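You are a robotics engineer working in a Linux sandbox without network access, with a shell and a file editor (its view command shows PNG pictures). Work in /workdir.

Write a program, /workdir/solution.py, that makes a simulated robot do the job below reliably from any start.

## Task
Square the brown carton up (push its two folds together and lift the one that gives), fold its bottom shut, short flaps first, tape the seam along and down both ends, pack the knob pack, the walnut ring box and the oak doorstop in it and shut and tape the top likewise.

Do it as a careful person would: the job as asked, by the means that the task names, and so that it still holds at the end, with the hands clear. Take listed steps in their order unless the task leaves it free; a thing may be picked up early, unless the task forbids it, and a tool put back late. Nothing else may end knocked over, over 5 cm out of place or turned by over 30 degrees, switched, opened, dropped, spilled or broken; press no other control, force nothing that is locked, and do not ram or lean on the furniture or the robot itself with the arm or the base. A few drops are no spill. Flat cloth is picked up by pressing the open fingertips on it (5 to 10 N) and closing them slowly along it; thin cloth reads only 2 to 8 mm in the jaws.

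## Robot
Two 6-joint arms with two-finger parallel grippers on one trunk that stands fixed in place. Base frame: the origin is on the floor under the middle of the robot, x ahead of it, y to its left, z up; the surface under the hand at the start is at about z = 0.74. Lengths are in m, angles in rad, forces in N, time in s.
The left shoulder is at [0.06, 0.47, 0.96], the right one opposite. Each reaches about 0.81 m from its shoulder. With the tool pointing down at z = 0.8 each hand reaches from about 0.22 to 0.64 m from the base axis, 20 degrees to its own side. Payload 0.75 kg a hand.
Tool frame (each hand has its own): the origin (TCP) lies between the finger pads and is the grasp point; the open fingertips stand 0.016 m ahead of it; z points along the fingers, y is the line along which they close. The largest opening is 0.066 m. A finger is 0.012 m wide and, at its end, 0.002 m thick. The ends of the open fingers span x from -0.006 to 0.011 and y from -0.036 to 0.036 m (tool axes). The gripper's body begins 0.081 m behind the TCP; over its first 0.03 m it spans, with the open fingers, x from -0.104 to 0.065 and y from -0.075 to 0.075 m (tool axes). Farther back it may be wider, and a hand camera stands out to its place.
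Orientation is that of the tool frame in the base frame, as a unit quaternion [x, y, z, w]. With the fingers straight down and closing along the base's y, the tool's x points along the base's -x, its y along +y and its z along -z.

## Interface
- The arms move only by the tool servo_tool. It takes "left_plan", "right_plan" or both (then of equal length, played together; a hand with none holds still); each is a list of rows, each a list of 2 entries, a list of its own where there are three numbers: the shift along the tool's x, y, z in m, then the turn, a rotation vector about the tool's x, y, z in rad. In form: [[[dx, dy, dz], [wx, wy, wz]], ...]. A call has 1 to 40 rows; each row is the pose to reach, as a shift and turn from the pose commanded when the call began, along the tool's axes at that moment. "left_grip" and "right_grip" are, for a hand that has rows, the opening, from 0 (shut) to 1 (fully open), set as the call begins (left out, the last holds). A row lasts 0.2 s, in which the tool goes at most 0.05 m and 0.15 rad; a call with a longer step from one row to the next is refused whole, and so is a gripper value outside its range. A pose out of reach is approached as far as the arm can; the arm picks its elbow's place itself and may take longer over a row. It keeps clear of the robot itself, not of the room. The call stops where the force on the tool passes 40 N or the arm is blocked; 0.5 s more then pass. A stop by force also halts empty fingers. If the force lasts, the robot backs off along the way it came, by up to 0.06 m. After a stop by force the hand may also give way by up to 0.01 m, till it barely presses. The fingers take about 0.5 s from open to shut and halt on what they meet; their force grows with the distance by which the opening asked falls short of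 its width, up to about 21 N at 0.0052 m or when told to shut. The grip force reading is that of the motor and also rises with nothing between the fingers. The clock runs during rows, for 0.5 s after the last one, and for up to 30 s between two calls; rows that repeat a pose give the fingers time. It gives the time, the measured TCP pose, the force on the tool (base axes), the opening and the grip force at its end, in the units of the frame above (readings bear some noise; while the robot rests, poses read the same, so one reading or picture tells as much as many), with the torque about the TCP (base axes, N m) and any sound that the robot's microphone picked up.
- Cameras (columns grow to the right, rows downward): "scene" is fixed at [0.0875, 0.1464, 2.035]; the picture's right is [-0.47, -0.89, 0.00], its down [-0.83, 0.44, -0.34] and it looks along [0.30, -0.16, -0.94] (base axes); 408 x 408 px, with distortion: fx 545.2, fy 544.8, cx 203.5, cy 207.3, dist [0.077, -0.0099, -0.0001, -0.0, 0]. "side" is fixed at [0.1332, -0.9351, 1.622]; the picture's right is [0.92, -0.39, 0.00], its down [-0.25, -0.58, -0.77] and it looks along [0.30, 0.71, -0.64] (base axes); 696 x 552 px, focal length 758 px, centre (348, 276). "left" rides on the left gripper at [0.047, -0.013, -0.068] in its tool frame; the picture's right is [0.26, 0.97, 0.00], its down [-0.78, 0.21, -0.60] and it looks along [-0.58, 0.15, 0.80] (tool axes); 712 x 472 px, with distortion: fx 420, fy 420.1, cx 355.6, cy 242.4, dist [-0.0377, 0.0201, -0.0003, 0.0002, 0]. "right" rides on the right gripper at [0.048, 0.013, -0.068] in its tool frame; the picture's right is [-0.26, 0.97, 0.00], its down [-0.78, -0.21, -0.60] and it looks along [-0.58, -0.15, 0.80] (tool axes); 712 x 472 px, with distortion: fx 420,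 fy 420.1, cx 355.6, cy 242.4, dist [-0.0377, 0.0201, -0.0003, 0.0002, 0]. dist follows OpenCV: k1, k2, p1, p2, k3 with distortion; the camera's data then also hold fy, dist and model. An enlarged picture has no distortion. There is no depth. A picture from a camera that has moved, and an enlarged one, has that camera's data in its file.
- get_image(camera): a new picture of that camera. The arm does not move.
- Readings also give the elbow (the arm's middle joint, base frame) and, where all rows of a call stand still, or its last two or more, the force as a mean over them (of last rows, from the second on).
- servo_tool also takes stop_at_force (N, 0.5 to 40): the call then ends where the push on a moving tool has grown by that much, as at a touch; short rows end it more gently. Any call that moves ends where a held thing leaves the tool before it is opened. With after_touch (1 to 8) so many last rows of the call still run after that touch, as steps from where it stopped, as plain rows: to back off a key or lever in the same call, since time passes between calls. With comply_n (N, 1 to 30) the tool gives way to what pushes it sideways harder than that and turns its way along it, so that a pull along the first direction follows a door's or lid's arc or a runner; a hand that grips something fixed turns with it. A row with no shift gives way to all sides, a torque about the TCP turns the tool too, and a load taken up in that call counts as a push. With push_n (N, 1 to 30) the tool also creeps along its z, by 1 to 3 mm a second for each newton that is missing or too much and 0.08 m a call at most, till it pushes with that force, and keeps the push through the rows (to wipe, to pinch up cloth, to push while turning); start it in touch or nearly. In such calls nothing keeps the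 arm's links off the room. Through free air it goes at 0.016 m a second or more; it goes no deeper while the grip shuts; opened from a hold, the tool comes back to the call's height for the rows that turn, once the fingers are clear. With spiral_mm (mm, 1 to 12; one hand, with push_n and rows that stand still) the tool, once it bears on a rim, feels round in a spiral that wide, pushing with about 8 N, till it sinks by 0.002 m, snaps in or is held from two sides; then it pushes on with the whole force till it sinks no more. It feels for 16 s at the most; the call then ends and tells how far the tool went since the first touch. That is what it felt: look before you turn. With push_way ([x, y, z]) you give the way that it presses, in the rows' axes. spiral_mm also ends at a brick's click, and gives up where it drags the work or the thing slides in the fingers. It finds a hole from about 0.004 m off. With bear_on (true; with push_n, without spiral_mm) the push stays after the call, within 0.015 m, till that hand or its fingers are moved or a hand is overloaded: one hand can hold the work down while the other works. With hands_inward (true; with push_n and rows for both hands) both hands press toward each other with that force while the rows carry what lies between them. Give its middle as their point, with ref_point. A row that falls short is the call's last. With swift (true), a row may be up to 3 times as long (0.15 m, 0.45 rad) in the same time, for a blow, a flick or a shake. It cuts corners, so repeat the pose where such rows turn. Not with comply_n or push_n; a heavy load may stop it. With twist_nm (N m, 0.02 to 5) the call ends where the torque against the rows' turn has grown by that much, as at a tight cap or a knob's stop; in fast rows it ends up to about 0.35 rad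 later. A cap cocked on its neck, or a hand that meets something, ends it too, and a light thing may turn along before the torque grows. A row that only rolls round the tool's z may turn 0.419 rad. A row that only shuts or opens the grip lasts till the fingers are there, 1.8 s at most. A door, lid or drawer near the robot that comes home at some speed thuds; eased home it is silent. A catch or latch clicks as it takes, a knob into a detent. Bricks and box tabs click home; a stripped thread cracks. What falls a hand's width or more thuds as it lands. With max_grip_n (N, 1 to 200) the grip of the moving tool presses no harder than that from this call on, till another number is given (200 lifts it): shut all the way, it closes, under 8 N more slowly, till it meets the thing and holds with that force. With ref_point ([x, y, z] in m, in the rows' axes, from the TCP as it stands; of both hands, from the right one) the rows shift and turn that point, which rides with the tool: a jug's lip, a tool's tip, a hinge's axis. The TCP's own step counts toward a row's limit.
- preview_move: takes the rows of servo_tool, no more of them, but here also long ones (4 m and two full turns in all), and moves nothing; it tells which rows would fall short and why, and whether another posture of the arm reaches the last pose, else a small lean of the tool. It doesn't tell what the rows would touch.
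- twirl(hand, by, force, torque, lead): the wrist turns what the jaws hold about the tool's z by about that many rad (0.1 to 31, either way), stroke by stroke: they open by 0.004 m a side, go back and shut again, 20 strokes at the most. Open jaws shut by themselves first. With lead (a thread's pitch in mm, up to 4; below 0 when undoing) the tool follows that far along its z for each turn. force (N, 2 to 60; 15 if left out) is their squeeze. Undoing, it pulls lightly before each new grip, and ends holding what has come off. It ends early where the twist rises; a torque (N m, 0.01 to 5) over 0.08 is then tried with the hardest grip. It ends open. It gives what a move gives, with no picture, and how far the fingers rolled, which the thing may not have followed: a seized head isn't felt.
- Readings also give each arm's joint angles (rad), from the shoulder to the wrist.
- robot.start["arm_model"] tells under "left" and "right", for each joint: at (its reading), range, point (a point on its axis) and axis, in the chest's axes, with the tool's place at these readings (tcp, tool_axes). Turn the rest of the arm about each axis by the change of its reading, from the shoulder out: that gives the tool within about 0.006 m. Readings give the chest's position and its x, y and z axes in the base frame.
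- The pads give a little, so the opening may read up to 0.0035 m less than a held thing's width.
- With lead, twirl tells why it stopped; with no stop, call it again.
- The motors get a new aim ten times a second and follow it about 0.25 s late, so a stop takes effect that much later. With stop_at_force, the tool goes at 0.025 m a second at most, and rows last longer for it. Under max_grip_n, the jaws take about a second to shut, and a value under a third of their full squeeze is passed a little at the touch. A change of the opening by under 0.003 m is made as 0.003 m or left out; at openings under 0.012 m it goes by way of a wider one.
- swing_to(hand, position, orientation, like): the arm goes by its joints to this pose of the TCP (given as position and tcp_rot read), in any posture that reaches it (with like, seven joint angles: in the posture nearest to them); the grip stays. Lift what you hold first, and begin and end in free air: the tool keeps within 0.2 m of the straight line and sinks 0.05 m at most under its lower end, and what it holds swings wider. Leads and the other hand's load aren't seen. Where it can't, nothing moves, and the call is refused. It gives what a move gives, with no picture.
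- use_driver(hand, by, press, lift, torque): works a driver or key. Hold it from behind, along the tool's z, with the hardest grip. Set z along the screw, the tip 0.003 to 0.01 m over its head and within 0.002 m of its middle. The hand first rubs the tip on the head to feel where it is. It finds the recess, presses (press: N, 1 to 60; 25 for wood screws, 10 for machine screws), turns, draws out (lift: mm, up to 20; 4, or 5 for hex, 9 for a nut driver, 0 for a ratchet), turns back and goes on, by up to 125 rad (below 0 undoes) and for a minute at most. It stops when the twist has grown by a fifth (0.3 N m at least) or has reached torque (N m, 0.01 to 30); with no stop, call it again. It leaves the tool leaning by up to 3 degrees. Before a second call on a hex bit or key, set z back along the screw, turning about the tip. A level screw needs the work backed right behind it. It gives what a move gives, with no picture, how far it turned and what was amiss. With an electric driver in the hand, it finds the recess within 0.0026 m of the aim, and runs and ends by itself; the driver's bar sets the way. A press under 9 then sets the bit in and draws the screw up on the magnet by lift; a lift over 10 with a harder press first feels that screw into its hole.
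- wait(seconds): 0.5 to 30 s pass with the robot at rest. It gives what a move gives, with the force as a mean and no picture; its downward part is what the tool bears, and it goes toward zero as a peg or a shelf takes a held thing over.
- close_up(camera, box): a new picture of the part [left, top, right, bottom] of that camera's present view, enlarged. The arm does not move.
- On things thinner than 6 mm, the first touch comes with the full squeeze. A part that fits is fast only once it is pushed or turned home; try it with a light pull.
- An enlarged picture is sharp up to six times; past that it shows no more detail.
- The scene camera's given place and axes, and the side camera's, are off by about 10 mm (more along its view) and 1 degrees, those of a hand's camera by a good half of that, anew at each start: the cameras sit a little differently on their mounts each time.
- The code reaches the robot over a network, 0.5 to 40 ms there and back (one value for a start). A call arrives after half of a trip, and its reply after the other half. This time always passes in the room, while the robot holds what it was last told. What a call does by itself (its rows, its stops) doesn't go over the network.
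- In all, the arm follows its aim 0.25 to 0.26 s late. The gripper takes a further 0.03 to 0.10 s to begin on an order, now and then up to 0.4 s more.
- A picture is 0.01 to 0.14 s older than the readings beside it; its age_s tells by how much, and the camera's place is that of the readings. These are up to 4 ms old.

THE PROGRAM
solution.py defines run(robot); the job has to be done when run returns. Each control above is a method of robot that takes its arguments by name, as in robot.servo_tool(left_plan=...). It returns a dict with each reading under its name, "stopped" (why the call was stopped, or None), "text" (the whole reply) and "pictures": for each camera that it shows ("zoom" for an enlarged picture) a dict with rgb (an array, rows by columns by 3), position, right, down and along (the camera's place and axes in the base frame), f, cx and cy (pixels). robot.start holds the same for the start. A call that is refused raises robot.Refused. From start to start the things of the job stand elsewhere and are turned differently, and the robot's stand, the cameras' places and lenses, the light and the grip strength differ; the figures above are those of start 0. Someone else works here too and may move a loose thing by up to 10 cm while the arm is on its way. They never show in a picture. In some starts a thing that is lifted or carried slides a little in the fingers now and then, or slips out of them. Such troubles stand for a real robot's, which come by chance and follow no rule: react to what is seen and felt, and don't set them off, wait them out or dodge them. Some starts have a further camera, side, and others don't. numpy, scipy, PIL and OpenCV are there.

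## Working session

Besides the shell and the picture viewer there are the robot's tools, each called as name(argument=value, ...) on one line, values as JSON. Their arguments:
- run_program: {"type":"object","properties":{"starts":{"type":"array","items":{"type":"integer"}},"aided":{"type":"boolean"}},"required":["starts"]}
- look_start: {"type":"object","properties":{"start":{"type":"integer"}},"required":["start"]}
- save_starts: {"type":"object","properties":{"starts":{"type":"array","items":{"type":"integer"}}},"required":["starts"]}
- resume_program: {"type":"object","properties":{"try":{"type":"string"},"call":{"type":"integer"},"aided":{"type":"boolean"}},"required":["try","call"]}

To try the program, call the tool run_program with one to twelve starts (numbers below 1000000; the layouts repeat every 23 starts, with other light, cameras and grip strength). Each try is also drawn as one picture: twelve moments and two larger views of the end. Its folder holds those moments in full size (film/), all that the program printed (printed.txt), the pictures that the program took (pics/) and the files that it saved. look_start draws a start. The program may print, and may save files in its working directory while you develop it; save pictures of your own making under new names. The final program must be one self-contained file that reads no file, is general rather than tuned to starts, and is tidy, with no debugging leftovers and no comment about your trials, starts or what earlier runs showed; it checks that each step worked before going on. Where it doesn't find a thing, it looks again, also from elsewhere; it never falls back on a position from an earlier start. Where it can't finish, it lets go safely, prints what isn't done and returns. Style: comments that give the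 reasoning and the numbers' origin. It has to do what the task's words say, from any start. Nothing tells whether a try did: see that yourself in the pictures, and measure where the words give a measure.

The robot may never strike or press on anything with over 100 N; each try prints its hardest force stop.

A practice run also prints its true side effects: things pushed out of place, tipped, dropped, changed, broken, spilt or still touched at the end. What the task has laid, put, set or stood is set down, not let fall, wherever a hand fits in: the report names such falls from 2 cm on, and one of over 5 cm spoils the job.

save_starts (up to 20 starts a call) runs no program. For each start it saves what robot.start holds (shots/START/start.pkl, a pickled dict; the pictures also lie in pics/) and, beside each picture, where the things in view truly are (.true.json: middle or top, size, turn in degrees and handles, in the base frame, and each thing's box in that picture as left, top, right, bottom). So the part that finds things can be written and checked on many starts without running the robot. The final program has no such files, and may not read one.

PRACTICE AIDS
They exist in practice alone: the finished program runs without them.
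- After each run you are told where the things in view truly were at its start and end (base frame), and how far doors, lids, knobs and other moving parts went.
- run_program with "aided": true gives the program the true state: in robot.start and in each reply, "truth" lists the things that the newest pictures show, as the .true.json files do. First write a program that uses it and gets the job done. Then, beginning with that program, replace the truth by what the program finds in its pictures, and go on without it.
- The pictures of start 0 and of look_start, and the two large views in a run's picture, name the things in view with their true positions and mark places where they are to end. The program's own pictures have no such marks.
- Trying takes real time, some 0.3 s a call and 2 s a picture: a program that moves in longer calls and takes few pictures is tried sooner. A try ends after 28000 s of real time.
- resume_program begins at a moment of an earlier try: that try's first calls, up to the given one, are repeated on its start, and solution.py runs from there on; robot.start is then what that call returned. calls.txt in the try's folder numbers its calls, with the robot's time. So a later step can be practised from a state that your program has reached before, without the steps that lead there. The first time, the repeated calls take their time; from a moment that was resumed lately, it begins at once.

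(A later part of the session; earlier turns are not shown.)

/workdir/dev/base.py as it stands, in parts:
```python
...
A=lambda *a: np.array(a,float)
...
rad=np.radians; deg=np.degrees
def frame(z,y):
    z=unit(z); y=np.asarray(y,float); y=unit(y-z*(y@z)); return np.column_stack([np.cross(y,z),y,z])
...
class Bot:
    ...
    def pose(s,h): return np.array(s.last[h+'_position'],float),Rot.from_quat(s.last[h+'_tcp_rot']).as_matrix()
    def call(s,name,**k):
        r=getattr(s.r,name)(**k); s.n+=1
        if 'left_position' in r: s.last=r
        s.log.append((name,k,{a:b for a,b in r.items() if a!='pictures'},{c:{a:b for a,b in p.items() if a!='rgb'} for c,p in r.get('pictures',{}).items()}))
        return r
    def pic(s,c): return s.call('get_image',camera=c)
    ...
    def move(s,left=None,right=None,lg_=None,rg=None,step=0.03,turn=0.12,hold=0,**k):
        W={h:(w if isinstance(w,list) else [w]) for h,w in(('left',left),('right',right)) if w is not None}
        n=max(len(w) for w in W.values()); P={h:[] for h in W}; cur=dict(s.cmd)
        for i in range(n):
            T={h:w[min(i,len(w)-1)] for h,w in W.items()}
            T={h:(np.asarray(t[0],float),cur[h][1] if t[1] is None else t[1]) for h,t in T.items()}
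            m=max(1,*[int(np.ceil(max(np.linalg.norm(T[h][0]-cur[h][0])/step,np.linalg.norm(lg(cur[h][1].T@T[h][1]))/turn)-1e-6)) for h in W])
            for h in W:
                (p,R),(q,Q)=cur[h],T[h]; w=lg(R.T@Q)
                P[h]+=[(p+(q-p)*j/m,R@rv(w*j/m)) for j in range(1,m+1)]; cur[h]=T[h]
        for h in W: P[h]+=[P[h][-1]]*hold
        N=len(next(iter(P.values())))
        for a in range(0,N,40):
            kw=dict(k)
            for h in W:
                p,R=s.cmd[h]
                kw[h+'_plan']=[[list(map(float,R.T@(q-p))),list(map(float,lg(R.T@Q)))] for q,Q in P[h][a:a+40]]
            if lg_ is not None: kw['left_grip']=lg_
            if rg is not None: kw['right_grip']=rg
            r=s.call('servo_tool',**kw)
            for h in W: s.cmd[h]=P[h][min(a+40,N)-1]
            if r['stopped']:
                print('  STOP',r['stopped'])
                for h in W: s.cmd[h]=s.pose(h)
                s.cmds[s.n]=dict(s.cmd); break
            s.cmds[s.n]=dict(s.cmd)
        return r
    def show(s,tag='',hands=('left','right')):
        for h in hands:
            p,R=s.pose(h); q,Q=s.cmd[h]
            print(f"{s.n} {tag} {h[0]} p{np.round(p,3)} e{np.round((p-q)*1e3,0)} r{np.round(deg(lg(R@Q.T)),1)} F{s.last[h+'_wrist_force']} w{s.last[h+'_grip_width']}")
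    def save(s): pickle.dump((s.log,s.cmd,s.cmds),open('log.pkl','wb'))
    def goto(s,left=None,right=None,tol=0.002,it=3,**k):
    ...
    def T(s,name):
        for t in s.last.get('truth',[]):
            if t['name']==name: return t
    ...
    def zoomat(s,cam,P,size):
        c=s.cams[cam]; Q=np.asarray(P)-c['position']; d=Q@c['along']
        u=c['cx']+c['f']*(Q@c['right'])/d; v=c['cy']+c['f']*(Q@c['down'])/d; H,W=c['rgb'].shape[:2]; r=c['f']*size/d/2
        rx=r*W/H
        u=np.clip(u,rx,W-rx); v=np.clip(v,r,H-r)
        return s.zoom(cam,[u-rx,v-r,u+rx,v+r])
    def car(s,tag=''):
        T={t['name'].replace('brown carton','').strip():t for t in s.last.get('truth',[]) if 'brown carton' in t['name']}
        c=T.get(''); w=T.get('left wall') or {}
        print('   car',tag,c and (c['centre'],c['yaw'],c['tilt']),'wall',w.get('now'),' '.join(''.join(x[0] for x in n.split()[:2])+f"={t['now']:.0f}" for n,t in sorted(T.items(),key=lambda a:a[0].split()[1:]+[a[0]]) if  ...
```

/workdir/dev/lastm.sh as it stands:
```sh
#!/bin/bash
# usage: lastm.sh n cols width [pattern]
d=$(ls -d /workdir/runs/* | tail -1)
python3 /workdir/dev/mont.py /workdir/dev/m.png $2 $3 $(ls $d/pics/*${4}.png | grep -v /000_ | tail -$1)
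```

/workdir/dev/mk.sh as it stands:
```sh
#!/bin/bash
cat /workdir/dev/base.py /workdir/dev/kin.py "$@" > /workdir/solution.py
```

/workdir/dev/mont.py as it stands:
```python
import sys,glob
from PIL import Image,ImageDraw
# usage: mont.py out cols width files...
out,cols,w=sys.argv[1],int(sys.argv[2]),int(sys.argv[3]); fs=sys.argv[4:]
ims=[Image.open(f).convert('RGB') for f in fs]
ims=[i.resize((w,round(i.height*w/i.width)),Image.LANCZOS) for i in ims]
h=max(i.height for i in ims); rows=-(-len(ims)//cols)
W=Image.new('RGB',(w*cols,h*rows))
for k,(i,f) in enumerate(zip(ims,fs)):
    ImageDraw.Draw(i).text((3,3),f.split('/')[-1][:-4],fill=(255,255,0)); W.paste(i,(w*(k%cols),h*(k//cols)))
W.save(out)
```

View /workdir/dev/m.png

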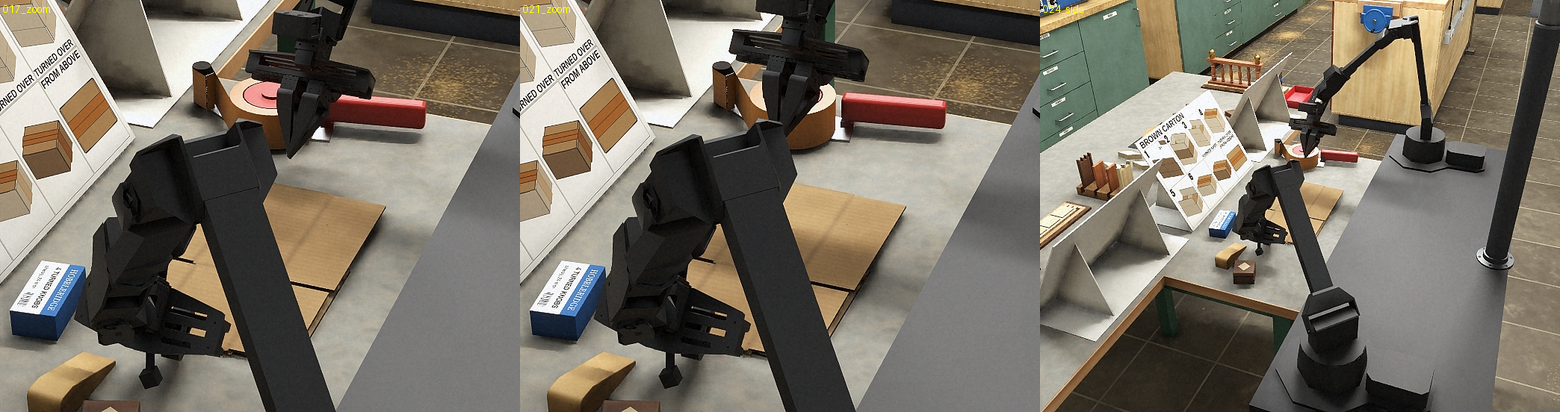

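```bash
cd /workdir; cat > dev/e8.py <<'E'
START=13
def run(robot):
    b=Bot(robot,('012_start13',8))
    b.pic('side')
    L,R=b.cmd['left'][0]+A(0,-0.024,0.003),b.cmd['right'][0]+A(0,0.016,0.003)
    b.move(left=(L,None),right=(R,None),step=0.005,hold=1); b.car()
    R=R+A(0,0.018,0)
    b.move(left=(L,None),right=(R,None),step=0.005,hold=1); b.show('press'); b.car()
    def arc(a): a=rad(a); return R+A(0,0.13*(1-np.cos(a)),0.13*np.sin(a))
    last=0
    for a in(10,25,50,90):
        b.move(right=[(arc(x),None) for x in np.arange(last+2.5,a+0.1,2.5)],hold=1); last=a; b.show(a); b.car()
        if a in(25,90): b.zoomat('side',(0.39,-0.15,0.80),0.45)
    b.move(right=(b.cmd['right'][0]+A(0,-0.08,0),None),step=0.01,hold=3); b.car('back'); b.pic('side'); b.car()
    b.call('wait',seconds=5); b.car('5s')
    b.save()
E
dev/mk.sh dev/e8.py
```

```text
(no output)
```

resume_program(try="012_start13", call=8, aided=true)

```text
start 13: the program ran to its end; ended at 30 s after 12 calls; force stops 0; side effects: none; picture: runs/014_start13/film.png
truly, at the start (base frame, m): brown carton middle [0.39, -0.09, 0.742], turned -90.0 degrees; knob pack middle [0.55, 0.005, 0.756], turned 97.0 degrees; brown carton inside top [0.348, -0.09, 0.808], turned -90.0 degrees; walnut ring box middle [0.393, 0.183, 0.759], turned 20.0 degrees; oak doorstop middle [0.466, 0.117, 0.757], turned 88.0 degrees; brown carton front bottom flap middle [0.309, -0.09, 0.742], turned to 0.0 degrees (shut 90.0, open 0.0); brown carton left bottom flap middle [0.313, -0.06, 0.748], turned to 0.0 degrees (shut 90.0, open 0.0); brown carton back bottom flap middle [0.309, -0.22, 0.75], turned to 0.0 degrees (shut 90.0, open 0.0); brown carton left wall middle [0.39, -0.06,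 0.748], turned to 2.0 degrees (shut 90.0, open 0.0); brown carton back wall middle [0.39, -0.22, 0.75], turned to 178.0 degrees (shut 90.0, open 0.0); brown carton left top flap middle [0.467, -0.06, 0.748], turned to 0.0 degrees (shut 90.0, open 0.0); brown carton front top flap middle [0.471, -0.09, 0.742], turned to 0.0 degrees (shut 90.0, open 0.0); brown carton back top flap middle [0.471, -0.22, 0.75], turned to 0.0 degrees (shut 90.0, open 0.0); red tape gun middle [0.434, -0.461, 0.769], turned 10.0 degrees; carton leaflet middle [0.719, -0.155, 0.873], turned -90.0 degrees
truly, at the end (base frame, m): brown carton middle [0.407, -0.083, 0.742], turned -89.0 degrees; knob pack middle [0.55, 0.005, 0.756], turned 97.0 degrees; brown carton inside top [0.365, -0.084, 0.808], turned -89.0 degrees; walnut ring box middle [0.393, 0.183, 0.759], turned 20.0 degrees; oak doorstop middle [0.466, 0.117, 0.757], turned 88.0 degrees; brown carton left wall middle [0.407, -0.05, 0.764], turned to 16.8 degrees (shut 90.0, open 0.0); brown carton left top flap middle [0.484, -0.048, 0.764], turned to 0.0 degrees (shut 90.0, open 0.0); brown carton left bottom flap middle [0.329, -0.051, 0.764], turned to 0.0 degrees (shut 90.0, open 0.0); brown carton front top flap middle [0.489, -0.081, 0.742], turned to -0.0 degrees (shut 90.0, open 0.0); brown carton front bottom flap middle [0.326, -0.085, 0.742], turned to -0.0 degrees (shut 90.0, open 0.0); red tape gun middle [0.434, -0.461, 0.769], turned 10.0 degrees; brown carton right wall middle [0.411, -0.241, 0.761], turned to 16.8 degrees (shut 90.0, open 0.0); brown carton right top flap middle [0.488, -0.239, 0.761], turned to -0.0 degrees (shut 90.0, open 0.0); brown carton back wall middle [0.41, -0.207, 0.783], turned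 to 163.2 degrees (shut 90.0, open 0.0); brown carton right bottom flap middle [0.333, -0.242, 0.761], turned to -0.0 degrees (shut 90.0, open 0.0); brown carton back top flap middle [0.491, -0.206, 0.783], turned to -0.0 degrees (shut 90.0, open 0.0)
truly, parts that move: brown carton front bottom flap turns from 90 (shut) to 0 (open) degrees: 0 at the start, 0 to 0 on the way, -0 at the end; brown carton left bottom flap turns from 90 (shut) to 0 (open) degrees: 0 at the start, 0 to 0 on the way, 0 at the end; brown carton back bottom flap turns from 90 (shut) to 0 (open) degrees: 0 at the start, 0 to 0 on the way, -0 at the end; brown carton left wall turns from 90 (shut) to 0 (open) degrees: 2 at the start, 2 to 18 on the way, 16.8 at the end; brown carton back wall turns from 90 (shut) to 0 (open) degrees: 178 at the start, 162 to 178 on the way, 163.2 at the end; brown carton left top flap turns from 90 (shut) to 0 (open) degrees: 0 at the start, 0 to 0 on the way, 0 at the end; brown carton front top flap turns from 90 (shut) to 0 (open) degrees: 0 at the start, 0 to 0 on the way, -0 at the end; brown carton back top flap turns from 90 (shut) to 0 (open) degrees: 0 at the start, 0 to 0 on the way, -0 at the end
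   car  ([0.39, -0.091, 0.742], -90.0, 0) wall 2.0 fb=0 lb=0 rb=-0 bt=0 ft=0 lt=0 rt=-0
11 press l p[0.396 0.018 0.757] e[4. 4. 3.] r[-0.3 -0.1  0.3] F[-3.2, 7.0, 5.5] w0.0
11 press r p[ 0.396 -0.326  0.758] e[ 5. -8.  2.] r[ 0.9 -0.4 -1.6] F[-2.4, -7.7, 6.5] w0.0
   car  ([0.393, -0.089, 0.742], -90.0, 0) wall 2.0 bb=0 fb=0 lb=0 rb=-0 bt=0 ft=0 lt=0 rt=-0
12 10 l p[0.397 0.018 0.757] e[5. 4. 3.] r[-0.3 -0.1  0.3] F[-3.5, 8.2, 5.5] w0.0
12 10 r p[ 0.399 -0.325  0.773] e[ 7. -9. -5.] r[ 0.1 -0.2 -1.9] F[4.4, -7.3, -4.3] w0.0
   car  ([0.394, -0.089, 0.746], -90.0, 3) wall 2.0 bb=0 fb=0 lb=0 rb=-0 bt=0 ft=0 lt=0 rt=-0
13 25 l p[0.397 0.019 0.757] e[5. 4. 3.] r[-0.2 -0.2  0.2] F[-4.5, 9.6, 6.3] w0.0
13 25 r p[ 0.402 -0.321  0.806] e[ 10. -15.  -4.] r[ 0.1 -0.3 -2.5] F[2.4, -8.7, -2.5] w0.0
   car  ([0.394, -0.088, 0.756], -90.0, 9) wall 2.0 bb=0 fb=0 lb=0 rb=-0 bt=0 ft=0 lt=0 rt=-0
15 50 l p[0.4   0.022 0.757] e[8. 7. 3.] r[-0.2 -0.   0.5] F[-4.3, 13.0, 8.9] w0.0
15 50 r p[ 0.409 -0.306  0.852] e[ 17. -35.  -2.] r[-0.3 -0.4 -5.3] F[-0.9, -19.8, 2.8] w0.0
   car  ([0.399, -0.082, 0.77], -89.0, 17) wall 2.1 bb=0 fb=0 lb=0 rb=-0 bt=0 ft=0 lt=0 rt=-0
  STOP stopped in row 8 (right hand): the arm was blocked (hand on something outside); the commanded pose is now the measured one
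16 90 l p[0.408 0.028 0.758] e[16. 13.  3.] r[-0.3 -0.2  1.6] F[-0.4, -0.7, -0.9] w0.0
16 90 r p[ 0.421 -0.291  0.874] e[0. 0. 0.] r[0. 0. 0.] F[1.8, -1.8, 0.1] w0.0
   car  ([0.407, -0.083, 0.742], -89.0, 0) wall 18.0 bb=-0 fb=-0 lb=0 rb=-0 bt=-0 ft=-0 lt=0 rt=-0
   car back ([0.407, -0.083, 0.742], -89.0, 0) wall 16.8 fb=-0 lb=0 rb=-0 bt=-0 ft=-0 lt=0 rt=-0
   car  ([0.407, -0.083, 0.742], -89.0, 0) wall 16.8 fb=-0 lb=0 rb=-0 bt=-0 ft=-0 lt=0 rt=-0
   car 5s ([0.407, -0.083, 0.742], -89.0, 0) wall 16.8 fb=-0 lb=0 rb=-0 bt=-0 ft=-0 lt=0 rt=-0
```

```bash
cd /workdir; dev/lastm.sh 3 3 520
```

```text
(no output)
```

View /workdir/dev/m.png

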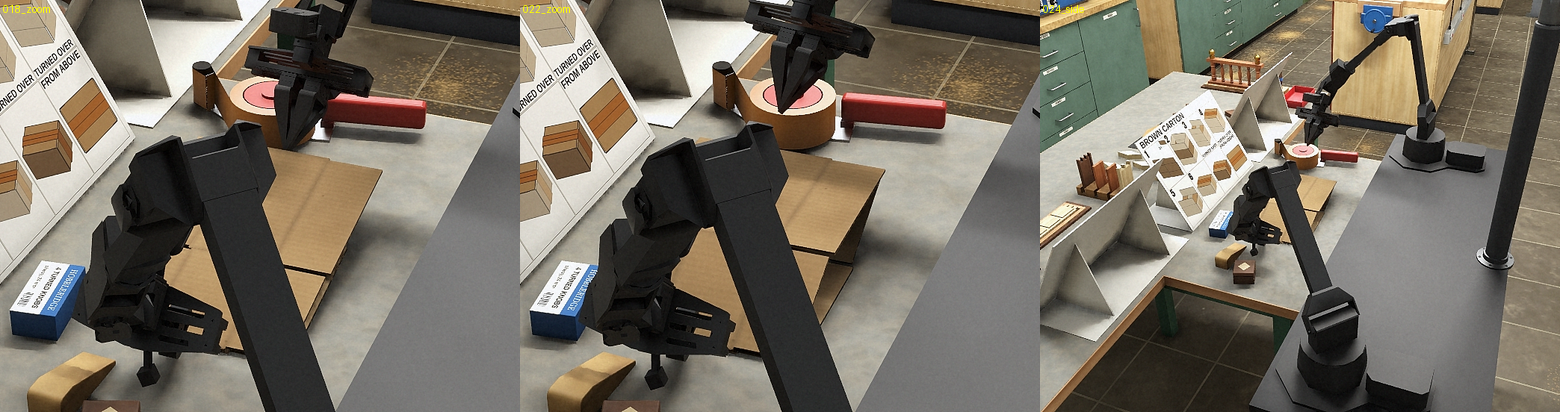

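```bash
cd /workdir; cat runs/014_start13/calls.txt | tail -5; cat > dev/e9.py <<'E'
START=13
def run(robot):
    b=Bot(robot,('014_start13',20))
    b.pic('side')
    t=rad(45); RR=frame([0,np.sin(t),-np.cos(t)],[-1,0,0])
    tip=lambda p,R:(p-R[:,2]*0.016,R)
    H=A(0.408,-0.178,0.742)
    b.move(left=(b.cmd['left'][0]+A(0.012,0.008,0),None),right=[tip(H+A(0,-0.16,0.06),RR),tip(H+A(0,-0.15,0.012),RR)],hold=1)
    def arc(a,r=0.10): a=rad(a); return tip(H+A(0,-r*np.cos(a),r*np.sin(a)),RR)
    last=7
    for a in(45,70,90,100,110):
        b.move(right=[arc(x,0.125 if x<60 else 0.11) for x in np.arange(last+2.5,a+0.1,2.5)],hold=1); last=a; b.show(a); b.car()
        if a>=70:
            p=b.cmd['right']
            b.move(right=(p[0]+A(0,-0.05,0),None),step=0.01,hold=3); b.car('back')
            b.call('wait',seconds=5); b.car('5s')
            b.move(right=p,step=0.01)
    b.move(right=(b.cmd['right'][0]+A(0,-0.1,0),None),step=0.01,hold=3)
    b.pic('side'); b.car()
    b.save()
E
dev/mk.sh dev/e9.py
```

```text
16 21.9 s servo_tool
17 22.0 s close_up
18 24.8 s servo_tool
19 24.8 s get_image
20 30.3 s wait
```

resume_program(try="014_start13", call=20, aided=true)

```text
start 13: the program ran to its end; ended at 84 s after 21 calls; force stops 0; side effects: none; picture: runs/015_start13/film.png
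truly, at the start (base frame, m): brown carton middle [0.39, -0.09, 0.742], turned -90.0 degrees; knob pack middle [0.55, 0.005, 0.756], turned 97.0 degrees; brown carton inside top [0.348, -0.09, 0.808], turned -90.0 degrees; walnut ring box middle [0.393, 0.183, 0.759], turned 20.0 degrees; oak doorstop middle [0.466, 0.117, 0.757], turned 88.0 degrees; brown carton front bottom flap middle [0.309, -0.09, 0.742], turned to 0.0 degrees (shut 90.0, open 0.0); brown carton left bottom flap middle [0.313, -0.06, 0.748], turned to 0.0 degrees (shut 90.0, open 0.0); brown carton back bottom flap middle [0.309, -0.22, 0.75], turned to 0.0 degrees (shut 90.0, open 0.0); brown carton left wall middle [0.39, -0.06, 0.748], turned to 2.0 degrees (shut 90.0, open 0.0); brown carton back wall middle [0.39, -0.22, 0.75], turned to 178.0 degrees (shut 90.0, open 0.0); brown carton left top flap middle [0.467, -0.06, 0.748], turned to 0.0 degrees (shut 90.0, open 0.0); brown carton front top flap middle [0.471, -0.09, 0.742], turned to 0.0 degrees (shut 90.0, open 0.0); brown carton back top flap middle [0.471, -0.22, 0.75], turned to 0.0 degrees (shut 90.0, open 0.0); red tape gun middle [0.434, -0.461, 0.769], turned 10.0 degrees; carton leaflet middle [0.719, -0.155, 0.873], turned -90.0 degrees
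truly, at the end (base frame, m): brown carton middle [0.408, -0.073, 0.742], turned -89.0 degrees; knob pack middle [0.55, 0.005, 0.756], turned 97.0 degrees; brown carton inside top [0.366, -0.074, 0.808], turned -89.0 degrees; walnut ring box middle [0.393, 0.183, 0.759], turned 20.0 degrees; oak doorstop middle [0.466, 0.117, 0.757], turned 88.0 degrees; brown carton left wall middle [0.407, -0.039, 0.765], turned to 17.3 degrees (shut 90.0, open 0.0); brown carton back wall middle [0.411, -0.197, 0.784], turned to 162.7 degrees (shut 90.0, open 0.0); brown carton left top flap middle [0.484, -0.037, 0.765], turned to 0.0 degrees (shut 90.0, open 0.0); brown carton back bottom flap middle [0.329, -0.199, 0.784], turned to -0.0 degrees (shut 90.0, open 0.0); brown carton left bottom flap middle [0.33, -0.041, 0.765], turned to 0.0 degrees (shut 90.0, open 0.0); brown carton right bottom flap middle [0.334, -0.232, 0.761], turned to -0.0 degrees (shut 90.0, open 0.0); brown carton back top flap middle [0.492, -0.195, 0.784], turned to -0.0 degrees (shut 90.0, open 0.0); brown carton front top flap middle [0.489, -0.071, 0.742], turned to -0.0 degrees (shut 90.0, open 0.0); brown carton front bottom flap middle [0.326, -0.075, 0.742], turned to -0.0 degrees (shut 90.0, open 0.0); red tape gun middle [0.434, -0.461, 0.769], turned 10.0 degrees; carton leaflet middle [0.719, -0.155, 0.873], turned -90.0 degrees
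truly, parts that move: brown carton front bottom flap turns from 90 (shut) to 0 (open) degrees: 0 at the start, 0 to 0 on the way, -0 at the end; brown carton left bottom flap turns from 90 (shut) to 0 (open) degrees: 0 at the start, 0 to 0 on the way, 0 at the end; brown carton back bottom flap turns from 90 (shut) to 0 (open) degrees: 0 at the start, 0 to 0 on the way, -0 at the end; brown carton left wall turns from 90 (shut) to 0 (open) degrees: 2 at the start, 2 to 18 on the way, 17.3 at the end; brown carton back wall turns from 90 (shut) to 0 (open) degrees: 178 at the start, 162 to 178 on the way, 162.7 at the end; brown carton left top flap turns from 90 (shut) to 0 (open) degrees: 0 at the start, 0 to 0 on the way, 0 at the end; brown carton front top flap turns from 90 (shut) to 0 (open) degrees: 0 at the start, 0 to 0 on the way, -0 at the end; brown carton back top flap turns from 90 (shut) to 0 (open) degrees: 0 at the start, 0 to 0 on the way, -0 at the end
23 45 l p[0.418 0.036 0.759] e[14. 14.  5.] r[-0.2 -0.4  1.1] F[-2.6, 1.7, 0.6] w0.0
23 45 r p[ 0.404 -0.281  0.834] e[-3. -2. -7.] r[-0.1  0.8  0.1] F[-0.4, -0.6, -3.3] w0.0
   car  ([0.408, -0.073, 0.742], -89.0, 0) wall 17.3 bb=-0 fb=-0 lb=0 rb=-0 bt=-0 ft=-0 lt=0 rt=-0
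24 70 l p[0.418 0.036 0.759] e[14. 13.  5.] r[-0.2 -0.4  1.1] F[-2.6, 2.3, 1.6] w0.0
24 70 r p[ 0.404 -0.23   0.854] e[-4. -3. -3.] r[-0.2  0.3  0.3] F[-3.6, -1.3, -0.3] w0.0
   car  ([0.408, -0.073, 0.742], -89.0, 0) wall 17.3 bb=-0 fb=-0 lb=0 rb=-0 bt=-0 ft=-0 lt=0 rt=-0
   car back ([0.408, -0.073, 0.742], -89.0, 0) wall 17.3 bb=-0 fb=-0 lb=0 rb=-0 bt=-0 ft=-0 lt=0 rt=-0
   car 5s ([0.408, -0.073, 0.742], -89.0, 0) wall 17.3 bb=-0 fb=-0 lb=0 rb=-0 bt=-0 ft=-0 lt=0 rt=-0
28 90 l p[0.419 0.036 0.759] e[15. 13.  5.] r[-0.3 -0.4  1.1] F[-2.7, 0.9, 0.4] w0.0
28 90 r p[ 0.406 -0.194  0.863] e[-2. -5. -0.] r[-0.3 -0.1  0.3] F[-2.9, -1.6, 1.3] w0.0
   car  ([0.408, -0.073, 0.742], -89.0, 0) wall 17.3 bb=-0 fb=-0 lb=0 rb=-0 bt=-0 ft=-0 lt=0 rt=-0
   car back ([0.408, -0.073, 0.742], -89.0, 0) wall 17.3 bb=-0 fb=-0 lb=0 rb=-0 bt=-0 ft=-0 lt=0 rt=-0
   car 5s ([0.408, -0.073, 0.742], -89.0, 0) wall 17.3 bb=-0 fb=-0 lb=0 rb=-0 bt=-0 ft=-0 lt=0 rt=-0
32 100 l p[0.419 0.036 0.759] e[15. 13.  5.] r[-0.3 -0.4  1.1] F[-0.8, 1.0, 0.3] w0.0
32 100 r p[ 0.405 -0.175  0.86 ] e[-3. -5. -1.] r[-0.5 -0.2  0.4] F[-4.4, -2.5, 1.0] w0.0
   car  ([0.408, -0.073, 0.742], -89.0, 0) wall 17.3 bb=-0 fb=-0 lb=0 rb=-0 bt=-0 ft=-0 lt=0 rt=-0
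   car back ([0.408, -0.073, 0.742], -89.0, 0) wall 17.3 bb=-0 fb=-0 lb=0 rb=-0 bt=-0 ft=-0 lt=0 rt=-0
   car 5s ([0.408, -0.073, 0.742], -89.0, 0) wall 17.3 bb=-0 fb=-0 lb=0 rb=-0 bt=-0 ft=-0 lt=0 rt=-0
36 110 l p[0.419 0.036 0.759] e[15. 13.  4.] r[-0.3 -0.4  1.1] F[-0.6, 0.8, 0.6] w0.0
36 110 r p[ 0.406 -0.157  0.855] e[-2. -5. -1.] r[-0.4 -0.   0.3] F[-3.1, -3.1, 1.8] w0.0
   car  ([0.408, -0.073, 0.742], -89.0, 0) wall 17.3 bb=-0 fb=-0 lb=0 rb=-0 bt=-0 ft=-0 lt=0 rt=-0
   car back ([0.408, -0.073, 0.742], -89.0, 0) wall 17.3 bb=-0 fb=-0 lb=0 rb=-0 bt=-0 ft=-0 lt=0 rt=-0
   car 5s ([0.408, -0.073, 0.742], -89.0, 0) wall 17.3 bb=-0 fb=-0 lb=0 rb=-0 bt=-0 ft=-0 lt=0 rt=-0
   car  ([0.408, -0.073, 0.742], -89.0, 0) wall 17.3 bb=-0 fb=-0 lb=0 rb=-0 bt=-0 ft=-0 lt=0 rt=-0
```

```bash
cd /workdir; dev/lastm.sh 1 1 696
```

```text
(no output)
```

View /workdir/dev/m.png

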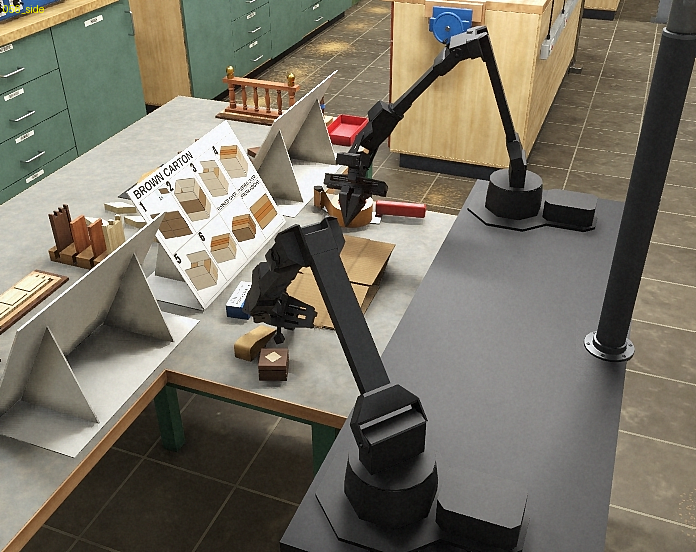

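```bash
cd /workdir; sed -i "s/for h in W: s.cmd\[h\]=s.pose(h)/for h in s.cmd: s.cmd[h]=s.pose(h)/" dev/base.py; cat > dev/e9.py <<'E'
START=13
def run(robot):
    b=Bot(robot,('014_start13',20))
    b.cmd['left']=b.pose('left')
    b.pic('side')
    t=rad(45); RR=frame([0,np.sin(t),-np.cos(t)],[-1,0,0])
    tip=lambda p,R:(p-R[:,2]*0.016,R)
    H=A(0.408,-0.176,0.742)
    b.move(left=(b.cmd['left'][0]+A(0,-0.002,0),None),right=[tip(H+A(0,-0.18,0.06),RR),tip(H+A(0,-0.16,0.012),RR),tip(H+A(0,-0.135,0.012),RR)],step=0.015,hold=1); b.car()
    def arc(a,r=0.10): a=rad(a); return tip(H+A(0,-r*np.cos(a),r*np.sin(a)),RR)
    last=7
    for a in(30,45,70,90,100,110):
        b.move(right=[arc(x,0.10) for x in np.arange(last+2.5,a+0.1,2.5)],hold=1); last=a; b.show(a); b.car()
        if a>=70:
            p=b.cmd['right']
            b.move(right=(p[0]+A(0,-0.05,0),None),step=0.01,hold=3); b.car('back')
            b.call('wait',seconds=3); b.car('3s')
            b.move(right=p,step=0.01)
    b.move(right=(b.cmd['right'][0]+A(0,-0.1,0),None),step=0.01,hold=3)
    b.pic('side'); b.car()
    b.save()
E
dev/mk.sh dev/e9.py
```

```text
(no output)
```

resume_program(try="014_start13", call=20, aided=true)

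```text
start 13: the program ran to its end; ended at 78 s after 22 calls; force stops 0; side effects: parcel left is still touched; parcel right is still touched; picture: runs/016_start13/film.png
truly, at the start (base frame, m): brown carton middle [0.39, -0.09, 0.742], turned -90.0 degrees; knob pack middle [0.55, 0.005, 0.756], turned 97.0 degrees; brown carton inside top [0.348, -0.09, 0.808], turned -90.0 degrees; walnut ring box middle [0.393, 0.183, 0.759], turned 20.0 degrees; oak doorstop middle [0.466, 0.117, 0.757], turned 88.0 degrees; brown carton front bottom flap middle [0.309, -0.09, 0.742], turned to 0.0 degrees (shut 90.0, open 0.0); brown carton left bottom flap middle [0.313, -0.06, 0.748], turned to 0.0 degrees (shut 90.0, open 0.0); brown carton back bottom flap middle [0.309, -0.22, 0.75], turned to 0.0 degrees (shut 90.0, open 0.0); brown carton left wall middle [0.39, -0.06, 0.748], turned to 2.0 degrees (shut 90.0, open 0.0); brown carton back wall middle [0.39, -0.22, 0.75], turned to 178.0 degrees (shut 90.0, open 0.0); brown carton left top flap middle [0.467, -0.06, 0.748], turned to 0.0 degrees (shut 90.0, open 0.0); brown carton front top flap middle [0.471, -0.09, 0.742], turned to 0.0 degrees (shut 90.0, open 0.0); brown carton back top flap middle [0.471, -0.22, 0.75], turned to 0.0 degrees (shut 90.0, open 0.0); red tape gun middle [0.434, -0.461, 0.769], turned 10.0 degrees; carton leaflet middle [0.719, -0.155, 0.873], turned -90.0 degrees
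truly, at the end (base frame, m): brown carton middle [0.408, -0.078, 0.769], turned -90.0 degrees; knob pack middle [0.55, 0.005, 0.756], turned 97.0 degrees; brown carton inside top [0.366, -0.058, 0.833], turned -90.0 degrees; walnut ring box middle [0.393, 0.183, 0.759], turned 20.0 degrees; oak doorstop middle [0.466, 0.117, 0.757], turned 88.0 degrees; brown carton right wall middle [0.407, -0.216, 0.843], turned to 27.4 degrees (shut 90.0, open 0.0); brown carton left wall middle [0.408, -0.032, 0.79], turned to 27.4 degrees (shut 90.0, open 0.0); brown carton right top flap middle [0.484, -0.216, 0.843], turned to -0.0 degrees (shut 90.0, open 0.0); brown carton back wall middle [0.407, -0.17, 0.864], turned to 152.6 degrees (shut 90.0, open 0.0); brown carton right bottom flap middle [0.329, -0.216, 0.843], turned to -0.0 degrees (shut 90.0, open 0.0); brown carton left top flap middle [0.485, -0.032, 0.79], turned to 0.0 degrees (shut 90.0, open 0.0); brown carton left bottom flap middle [0.33, -0.031, 0.79], turned to 0.0 degrees (shut 90.0, open 0.0); brown carton back top flap middle [0.488, -0.17, 0.864], turned to 0.0 degrees (shut 90.0, open 0.0); brown carton back bottom flap middle [0.326, -0.169, 0.864], turned to 0.0 degrees (shut 90.0, open 0.0); brown carton front top flap middle [0.489, -0.078, 0.769], turned to -0.0 degrees (shut 90.0, open 0.0); brown carton front bottom flap middle [0.326, -0.077, 0.769], turned to 0.0 degrees (shut 90.0, open 0.0)
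truly, parts that move: brown carton front bottom flap turns from 90 (shut) to 0 (open) degrees: 0 at the start, 0 to 0 on the way, 0 at the end; brown carton left bottom flap turns from 90 (shut) to 0 (open) degrees: 0 at the start, 0 to 0 on the way, 0 at the end; brown carton back bottom flap turns from 90 (shut) to 0 (open) degrees: 0 at the start, 0 to 0 on the way, 0 at the end; brown carton left wall turns from 90 (shut) to 0 (open) degrees: 2 at the start, 2 to 33.9 on the way, 27.4 at the end; brown carton back wall turns from 90 (shut) to 0 (open) degrees: 178 at the start, 146.1 to 178 on the way, 152.6 at the end; brown carton left top flap turns from 90 (shut) to 0 (open) degrees: 0 at the start, 0 to 0 on the way, 0 at the end; brown carton front top flap turns from 90 (shut) to 0 (open) degrees: 0 at the start, 0 to 0 on the way, -0 at the end; brown carton back top flap turns from 90 (shut) to 0 (open) degrees: 0 at the start, 0 to 0 on the way, 0 at the end
3 30 l p[0.408 0.028 0.757] e[1. 2. 0.] r[ 0.1 -0.2 -0.2] F[-2.4, 3.9, 1.2] w0.0
23 30 r p[ 0.408 -0.281  0.796] e[-0. -6. -6.] r[-0.   0.4 -0.4] F[-0.2, -1.7, -3.3] w0.0
   car  ([0.409, -0.081, 0.746], -88.0, 2) wall 32.3 bb=-0 fb=0 lb=0 rb=-0 bt=-0 ft=0 lt=0 rt=-0
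24 45 l p[0.409 0.029 0.757] e[1. 3. 0.] r[ 0.1 -0.3  0. ] F[-1.4, 2.2, 1.0] w0.0
24 45 r p[ 0.405 -0.264  0.817] e[-3. -6. -7.] r[-0.2  0.8 -0.1] F[-2.1, -1.6, -2.8] w0.0
   car  ([0.409, -0.08, 0.755], -89.0, 8) wall 33.9 bb=-0 fb=0 lb=0 rb=-0 bt=-0 ft=0 lt=0 rt=-0
25 70 l p[0.409 0.028 0.758] e[1. 2. 0.] r[ 0.1 -0.3  0. ] F[-2.3, 2.3, 0.4] w0.0
25 70 r p[ 0.404 -0.226  0.839] e[-4. -5. -8.] r[-0.2  1.1  0.2] F[-1.4, -1.1, -3.0] w0.0
   car  ([0.408, -0.076, 0.774], -89.0, 20) wall 29.4 bb=-0 fb=0 lb=0 rb=-0 bt=-0 ft=0 lt=0 rt=-0
   car back ([0.409, -0.079, 0.762], -89.0, 12) wall 28.2 bb=-0 fb=0 lb=0 rb=-0 bt=-0 ft=0 lt=0 rt=-0
   car 3s ([0.408, -0.079, 0.762], -89.0, 12) wall 28.2 bb=0 fb=0 lb=0 rb=-0 bt=0 ft=0 lt=0 rt=-0
29 90 l p[0.409 0.028 0.758] e[1. 2. 1.] r[ 0.1 -0.3  0. ] F[-0.4, 2.5, -0.2] w0.0
29 90 r p[ 0.407 -0.192  0.853] e[-1. -5. -0.] r[-0.1 -0.3  0.3] F[-3.4, -2.7, 1.0] w0.0
   car  ([0.407, -0.072, 0.785], -90.0, 27) wall 29.1 bb=0 fb=0 lb=0 rb=-0 bt=0 ft=0 lt=0 rt=-0
   car back ([0.407, -0.076, 0.775], -91.0, 20) wall 27.4 bb=0 fb=0 lb=0 rb=-0 bt=0 ft=0 lt=0 rt=-0
   car 3s ([0.406, -0.076, 0.775], -91.0, 20) wall 27.4 bb=0 fb=0 lb=0 rb=-0 bt=0 ft=0 lt=0 rt=-0
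33 100 l p[0.41  0.028 0.758] e[2. 2. 0.] r[ 0.1 -0.3  0. ] F[0.0, 1.7, 0.7] w0.0
33 100 r p[ 0.406 -0.175  0.851] e[-2. -5. -1.] r[-0.3 -0.2  0.4] F[-2.8, -2.8, 1.1] w0.0
   car  ([0.407, -0.07, 0.79], -91.0, 30) wall 30.9 bb=0 fb=0 lb=0 rb=-0 bt=0 ft=0 lt=0 rt=-0
   car back ([0.407, -0.075, 0.779], -91.0, 23) wall 27.5 bb=0 fb=0 lb=0 rb=-0 bt=0 ft=0 lt=0 rt=-0
   car 3s ([0.407, -0.075, 0.779], -91.0, 23) wall 27.5 bb=0 fb=0 lb=0 rb=-0 bt=0 ft=0 lt=0 rt=-0
37 110 l p[0.41  0.028 0.757] e[2. 2. 0.] r[ 0.1 -0.3  0. ] F[0.1, 1.8, 0.8] w0.0
37 110 r p[ 0.408 -0.159  0.847] e[-1. -6. -0.] r[-0.2 -0.3  0.1] F[-4.1, -3.4, 2.0] w0.0
   car  ([0.407, -0.068, 0.794], -90.0, 33) wall 31.5 bb=0 fb=0 lb=0 rb=-0 bt=0 ft=0 lt=0 rt=-0
   car back ([0.408, -0.073, 0.783], -90.0, 26) wall 28.4 bb=0 fb=0 lb=0 rb=-0 bt=0 ft=0 lt=0 rt=-0
   car 3s ([0.407, -0.073, 0.783], -90.0, 26) wall 28.4 bb=0 fb=0 lb=0 rb=-0 bt=0 ft=-0 lt=0 rt=-0
   car  ([0.408, -0.078, 0.769], -90.0, 17) wall 27.4 bb=0 fb=0 lb=0 rb=-0 bt=0 ft=-0 lt=0 rt=-0
```

```bash
cd /workdir; dev/lastm.sh 1 1 696
```

```text
(no output)
```

View /workdir/dev/m.png

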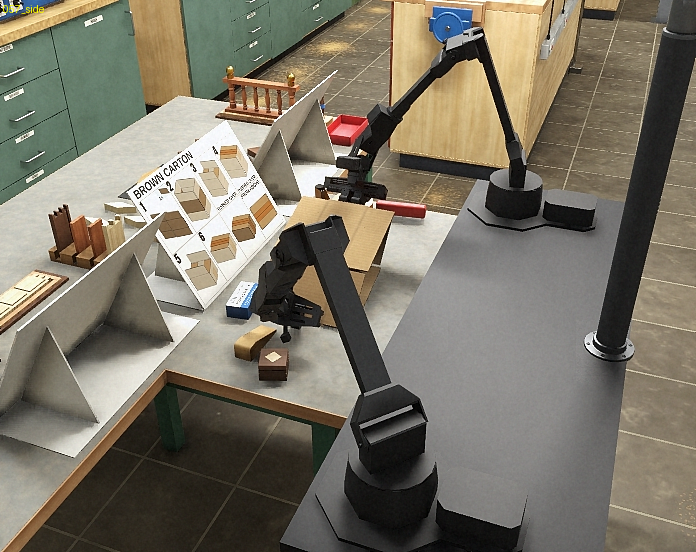

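```bash
cd /workdir
cat > dev/e10.py <<'E'
START=13
def run(robot):
    b=Bot(robot)
    c=A(0.39,-0.09,0.74); t=rad(48)
    RL=frame([0,-np.sin(t),-np.cos(t)],[1,0,0]); RR=frame([0,0.1,-1],[-1,0,0])
    tip=lambda p,R:(p-R[:,2]*0.016,R)
    l=c+A(0,0.095,0); r=c+A(0,-0.225,0)
    b.move(left=tip(l+A(0,0.02,0.12),RL),right=tip(r+A(0,-0.03,0.12),RR),lg_=0.6,rg=0.6)
    b.goto(left=tip(l+A(0,0.015,0.006),RL),right=tip(r+A(0,-0.025,0.001),RR),it=2); b.show('pre')
    b.pic('side'); b.pic('right')
    L,R=b.cmd['left'][0]+A(0,-0.016,0),b.cmd['right'][0]+A(0,0.03,0)
    b.move(left=(L,None),right=(R,None),step=0.005,hold=1); b.show('clamp'); b.car()
    R=R+A(0,0.002,0.025)
    b.move(right=(R,None),step=0.005,hold=1); b.show('lift'); b.car()
    for i in range(5):
        R=R+A(0,0.006,0); L=L+A(0,-0.003,0)
        b.move(left=(L,None),right=(R,None),step=0.005,hold=1); b.show('sq'); b.car()
        if b.T('brown carton left wall')['now']>8: break
    b.pic('side')
    b.save()
E
dev/mk.sh dev/e10.py
```

```text
(no output)
```

run_program(starts=[13], aided=true)

```text
start 13: the program ran to its end; ended at 16 s after 13 calls; force stops 0; side effects: parcel back is still touched; parcel left is still touched; picture: runs/017_start13/film.png
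truly, at the start (base frame, m): brown carton middle [0.39, -0.09, 0.742], turned -90.0 degrees; knob pack middle [0.55, 0.005, 0.756], turned 97.0 degrees; brown carton inside top [0.348, -0.09, 0.808], turned -90.0 degrees; walnut ring box middle [0.393, 0.183, 0.759], turned 20.0 degrees; oak doorstop middle [0.466, 0.117, 0.757], turned 88.0 degrees; brown carton front bottom flap middle [0.309, -0.09, 0.742], turned to 0.0 degrees (shut 90.0, open 0.0); brown carton left bottom flap middle [0.313, -0.06, 0.748], turned to 0.0 degrees (shut 90.0, open 0.0); brown carton back bottom flap middle [0.309, -0.22, 0.75], turned to 0.0 degrees (shut 90.0, open 0.0); brown carton left wall middle [0.39, -0.06, 0.748], turned to 2.0 degrees (shut 90.0, open 0.0); brown carton back wall middle [0.39, -0.22, 0.75], turned to 178.0 degrees (shut 90.0, open 0.0); brown carton left top flap middle [0.467, -0.06, 0.748], turned to 0.0 degrees (shut 90.0, open 0.0); brown carton front top flap middle [0.471, -0.09, 0.742], turned to 0.0 degrees (shut 90.0, open 0.0); brown carton back top flap middle [0.471, -0.22, 0.75], turned to 0.0 degrees (shut 90.0, open 0.0); red tape gun middle [0.434, -0.461, 0.769], turned 10.0 degrees; carton leaflet middle [0.719, -0.155, 0.873], turned -90.0 degrees
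truly, at the end (base frame, m): brown carton middle [0.401, -0.088, 0.747], turned -92.0 degrees; knob pack middle [0.55, 0.005, 0.756], turned 97.0 degrees; brown carton inside top [0.359, -0.083, 0.813], turned -92.0 degrees; walnut ring box middle [0.393, 0.183, 0.759], turned 20.0 degrees; oak doorstop middle [0.466, 0.117, 0.757], turned 88.0 degrees; brown carton right wall middle [0.396, -0.248, 0.758], turned to 2.0 degrees (shut 90.0, open 0.0); brown carton left wall middle [0.402, -0.058, 0.751], turned to 2.0 degrees (shut 90.0, open 0.0); brown carton back wall middle [0.397, -0.217, 0.762], turned to 178.0 degrees (shut 90.0, open 0.0); brown carton right bottom flap middle [0.319, -0.245, 0.758], turned to -0.0 degrees (shut 90.0, open 0.0); brown carton right top flap middle [0.474, -0.25, 0.758], turned to -0.0 degrees (shut 90.0, open 0.0); brown carton left bottom flap middle [0.325, -0.055, 0.751], turned to 0.0 degrees (shut 90.0, open 0.0); brown carton left top flap middle [0.48, -0.06, 0.751], turned to 0.0 degrees (shut 90.0, open 0.0); brown carton back bottom flap middle [0.316, -0.215, 0.762], turned to 0.0 degrees (shut 90.0, open 0.0); brown carton back top flap middle [0.478, -0.22, 0.762], turned to 0.0 degrees (shut 90.0, open 0.0); brown carton front bottom flap middle [0.32, -0.085, 0.747], turned to 0.0 degrees (shut 90.0, open 0.0); brown carton front top flap middle [0.483, -0.091, 0.747], turned to 0.0 degrees (shut 90.0, open 0.0)
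truly, parts that move: brown carton front bottom flap turns from 90 (shut) to 0 (open) degrees: 0 at the start, 0 to 0 on the way, 0 at the end; brown carton left bottom flap turns from 90 (shut) to 0 (open) degrees: 0 at the start, 0 to 0 on the way, 0 at the end; brown carton back bottom flap turns from 90 (shut) to 0 (open) degrees: 0 at the start, 0 to 0 on the way, 0 at the end; brown carton left wall turns from 90 (shut) to 0 (open) degrees: 2 at the start, 2 to 2 on the way, 2 at the end; brown carton back wall turns from 90 (shut) to 0 (open) degrees: 178 at the start, 178 to 178 on the way, 178 at the end; brown carton left top flap turns from 90 (shut) to 0 (open) degrees: 0 at the start, 0 to 0 on the way, 0 at the end; brown carton front top flap turns from 90 (shut) to 0 (open) degrees: 0 at the start, 0 to 0 on the way, 0 at the end; brown carton back top flap turns from 90 (shut) to 0 (open) degrees: 0 at the start, 0 to 0 on the way, 0 at the end
3 pre l p[0.391 0.033 0.758] e[1. 1. 2.] r[-0.3  0.3  0.4] F[-2.4, 2.9, 2.5] w0.0399
3 pre r p[ 0.391 -0.341  0.757] e[5. 4. 5.] r[ 1.1 -0.6 -0.1] F[0.9, -0.4, 1.7] w0.0399
6 clamp l p[0.391 0.017 0.759] e[1. 1. 2.] r[-0.3  0.1  0.3] F[-3.2, 3.9, 2.4] w0.0399
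6 clamp r p[ 0.391 -0.328  0.757] e[  6. -13.   5.] r[ 0.3  0.  -2.3] F[-3.0, -10.9, 10.9] w0.0399
   car  ([0.39, -0.09, 0.742], -90.0, 0) wall 2.0 bb=0 fb=0 lb=0 bt=0 ft=0 lt=0
7 lift l p[0.392 0.018 0.758] e[2. 2. 2.] r[-0.2  0.1  0.4] F[-4.4, 6.1, 3.4] w0.0403
7 lift r p[ 0.383 -0.318  0.771] e[-3. -5. -6.] r[ 0.2  1.2 -0.7] F[0.0, -1.9, -3.6] w0.0399
   car  ([0.39, -0.088, 0.746], -91.0, 3) wall 2.0 bb=0 fb=0 lb=0 bt=0 ft=0 lt=0
8 sq l p[0.393 0.018 0.758] e[3. 5. 2.] r[-0.1  0.1  0.3] F[-5.0, 9.5, 5.2] w0.0403
8 sq r p[ 0.384 -0.317  0.773] e[ -1. -10.  -4.] r[-0.1  1.2 -1.5] F[-1.4, -6.5, -1.9] w0.0403
   car  ([0.391, -0.088, 0.746], -91.0, 3) wall 2.0 bb=0 fb=0 lb=0 bt=0 ft=0 lt=0
9 sq l p[0.395 0.017 0.758] e[5. 7. 2.] r[0.1 0.1 0.3] F[-7.4, 13.2, 7.0] w0.0403
9 sq r p[ 0.386 -0.318  0.774] e[  0. -17.  -3.] r[-0.4  1.  -1.5] F[-1.4, -11.7, -0.3] w0.0403
   car  ([0.392, -0.089, 0.747], -91.0, 3) wall 2.0 bb=0 fb=0 lb=0 bt=0 ft=0 lt=0
10 sq l p[0.396 0.017 0.758] e[ 6. 10.  1.] r[0.2 0.1 0.5] F[-8.1, 16.3, 10.3] w0.0407
10 sq r p[ 0.388 -0.318  0.775] e[  2. -23.  -2.] r[-0.7  1.  -1.7] F[-3.9, -15.5, 1.1] w0.0403
   car  ([0.394, -0.089, 0.747], -91.0, 3) wall 2.0 bb=0 fb=0 lb=0 bt=0 ft=0 lt=0
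11 sq l p[0.401 0.017 0.758] e[11. 14.  2.] r[ 0.2 -0.1  0.8] F[-5.6, 18.3, 10.4] w0.0407
11 sq r p[ 0.39  -0.317  0.775] e[  4. -28.  -2.] r[-1.1  1.1 -2.1] F[-4.3, -17.4, 1.8] w0.0399
   car  ([0.398, -0.089, 0.747], -92.0, 3) wall 2.0 bb=0 fb=0 lb=0 bt=0 ft=0 lt=0
12 sq l p[0.405 0.018 0.759] e[15. 17.  2.] r[ 0.3 -0.1  1.4] F[-5.8, 21.4, 11.5] w0.0407
12 sq r p[ 0.392 -0.317  0.775] e[  6. -34.  -3.] r[-1.2  1.1 -2.4] F[-4.4, -22.3, 1.4] w0.0399
   car  ([0.401, -0.088, 0.747], -92.0, 3) wall 2.0 bb=0 fb=0 lb=0 bt=0 ft=0 lt=0
```

```bash
cd /workdir; cat > dev/e11.py <<'E'
START=13
def run(robot):
    b=Bot(robot,('017_start13',13))
    L,R=b.cmd['left'][0],b.cmd['right'][0]
    b.pic('right')
    for i in range(8):
        R=R+A(-0.001,0.002,0); L=L+A(-0.003,-0.004,0)
        r=b.move(left=(L,None),right=(R,None),step=0.005,hold=1); b.show('sq'); b.car()
        if r['stopped'] or b.T('brown carton back wall')['now']<172: break
    b.pic('side'); b.pic('left')
    b.save()
E
dev/mk.sh dev/e11.py
```

```text
(no output)
```

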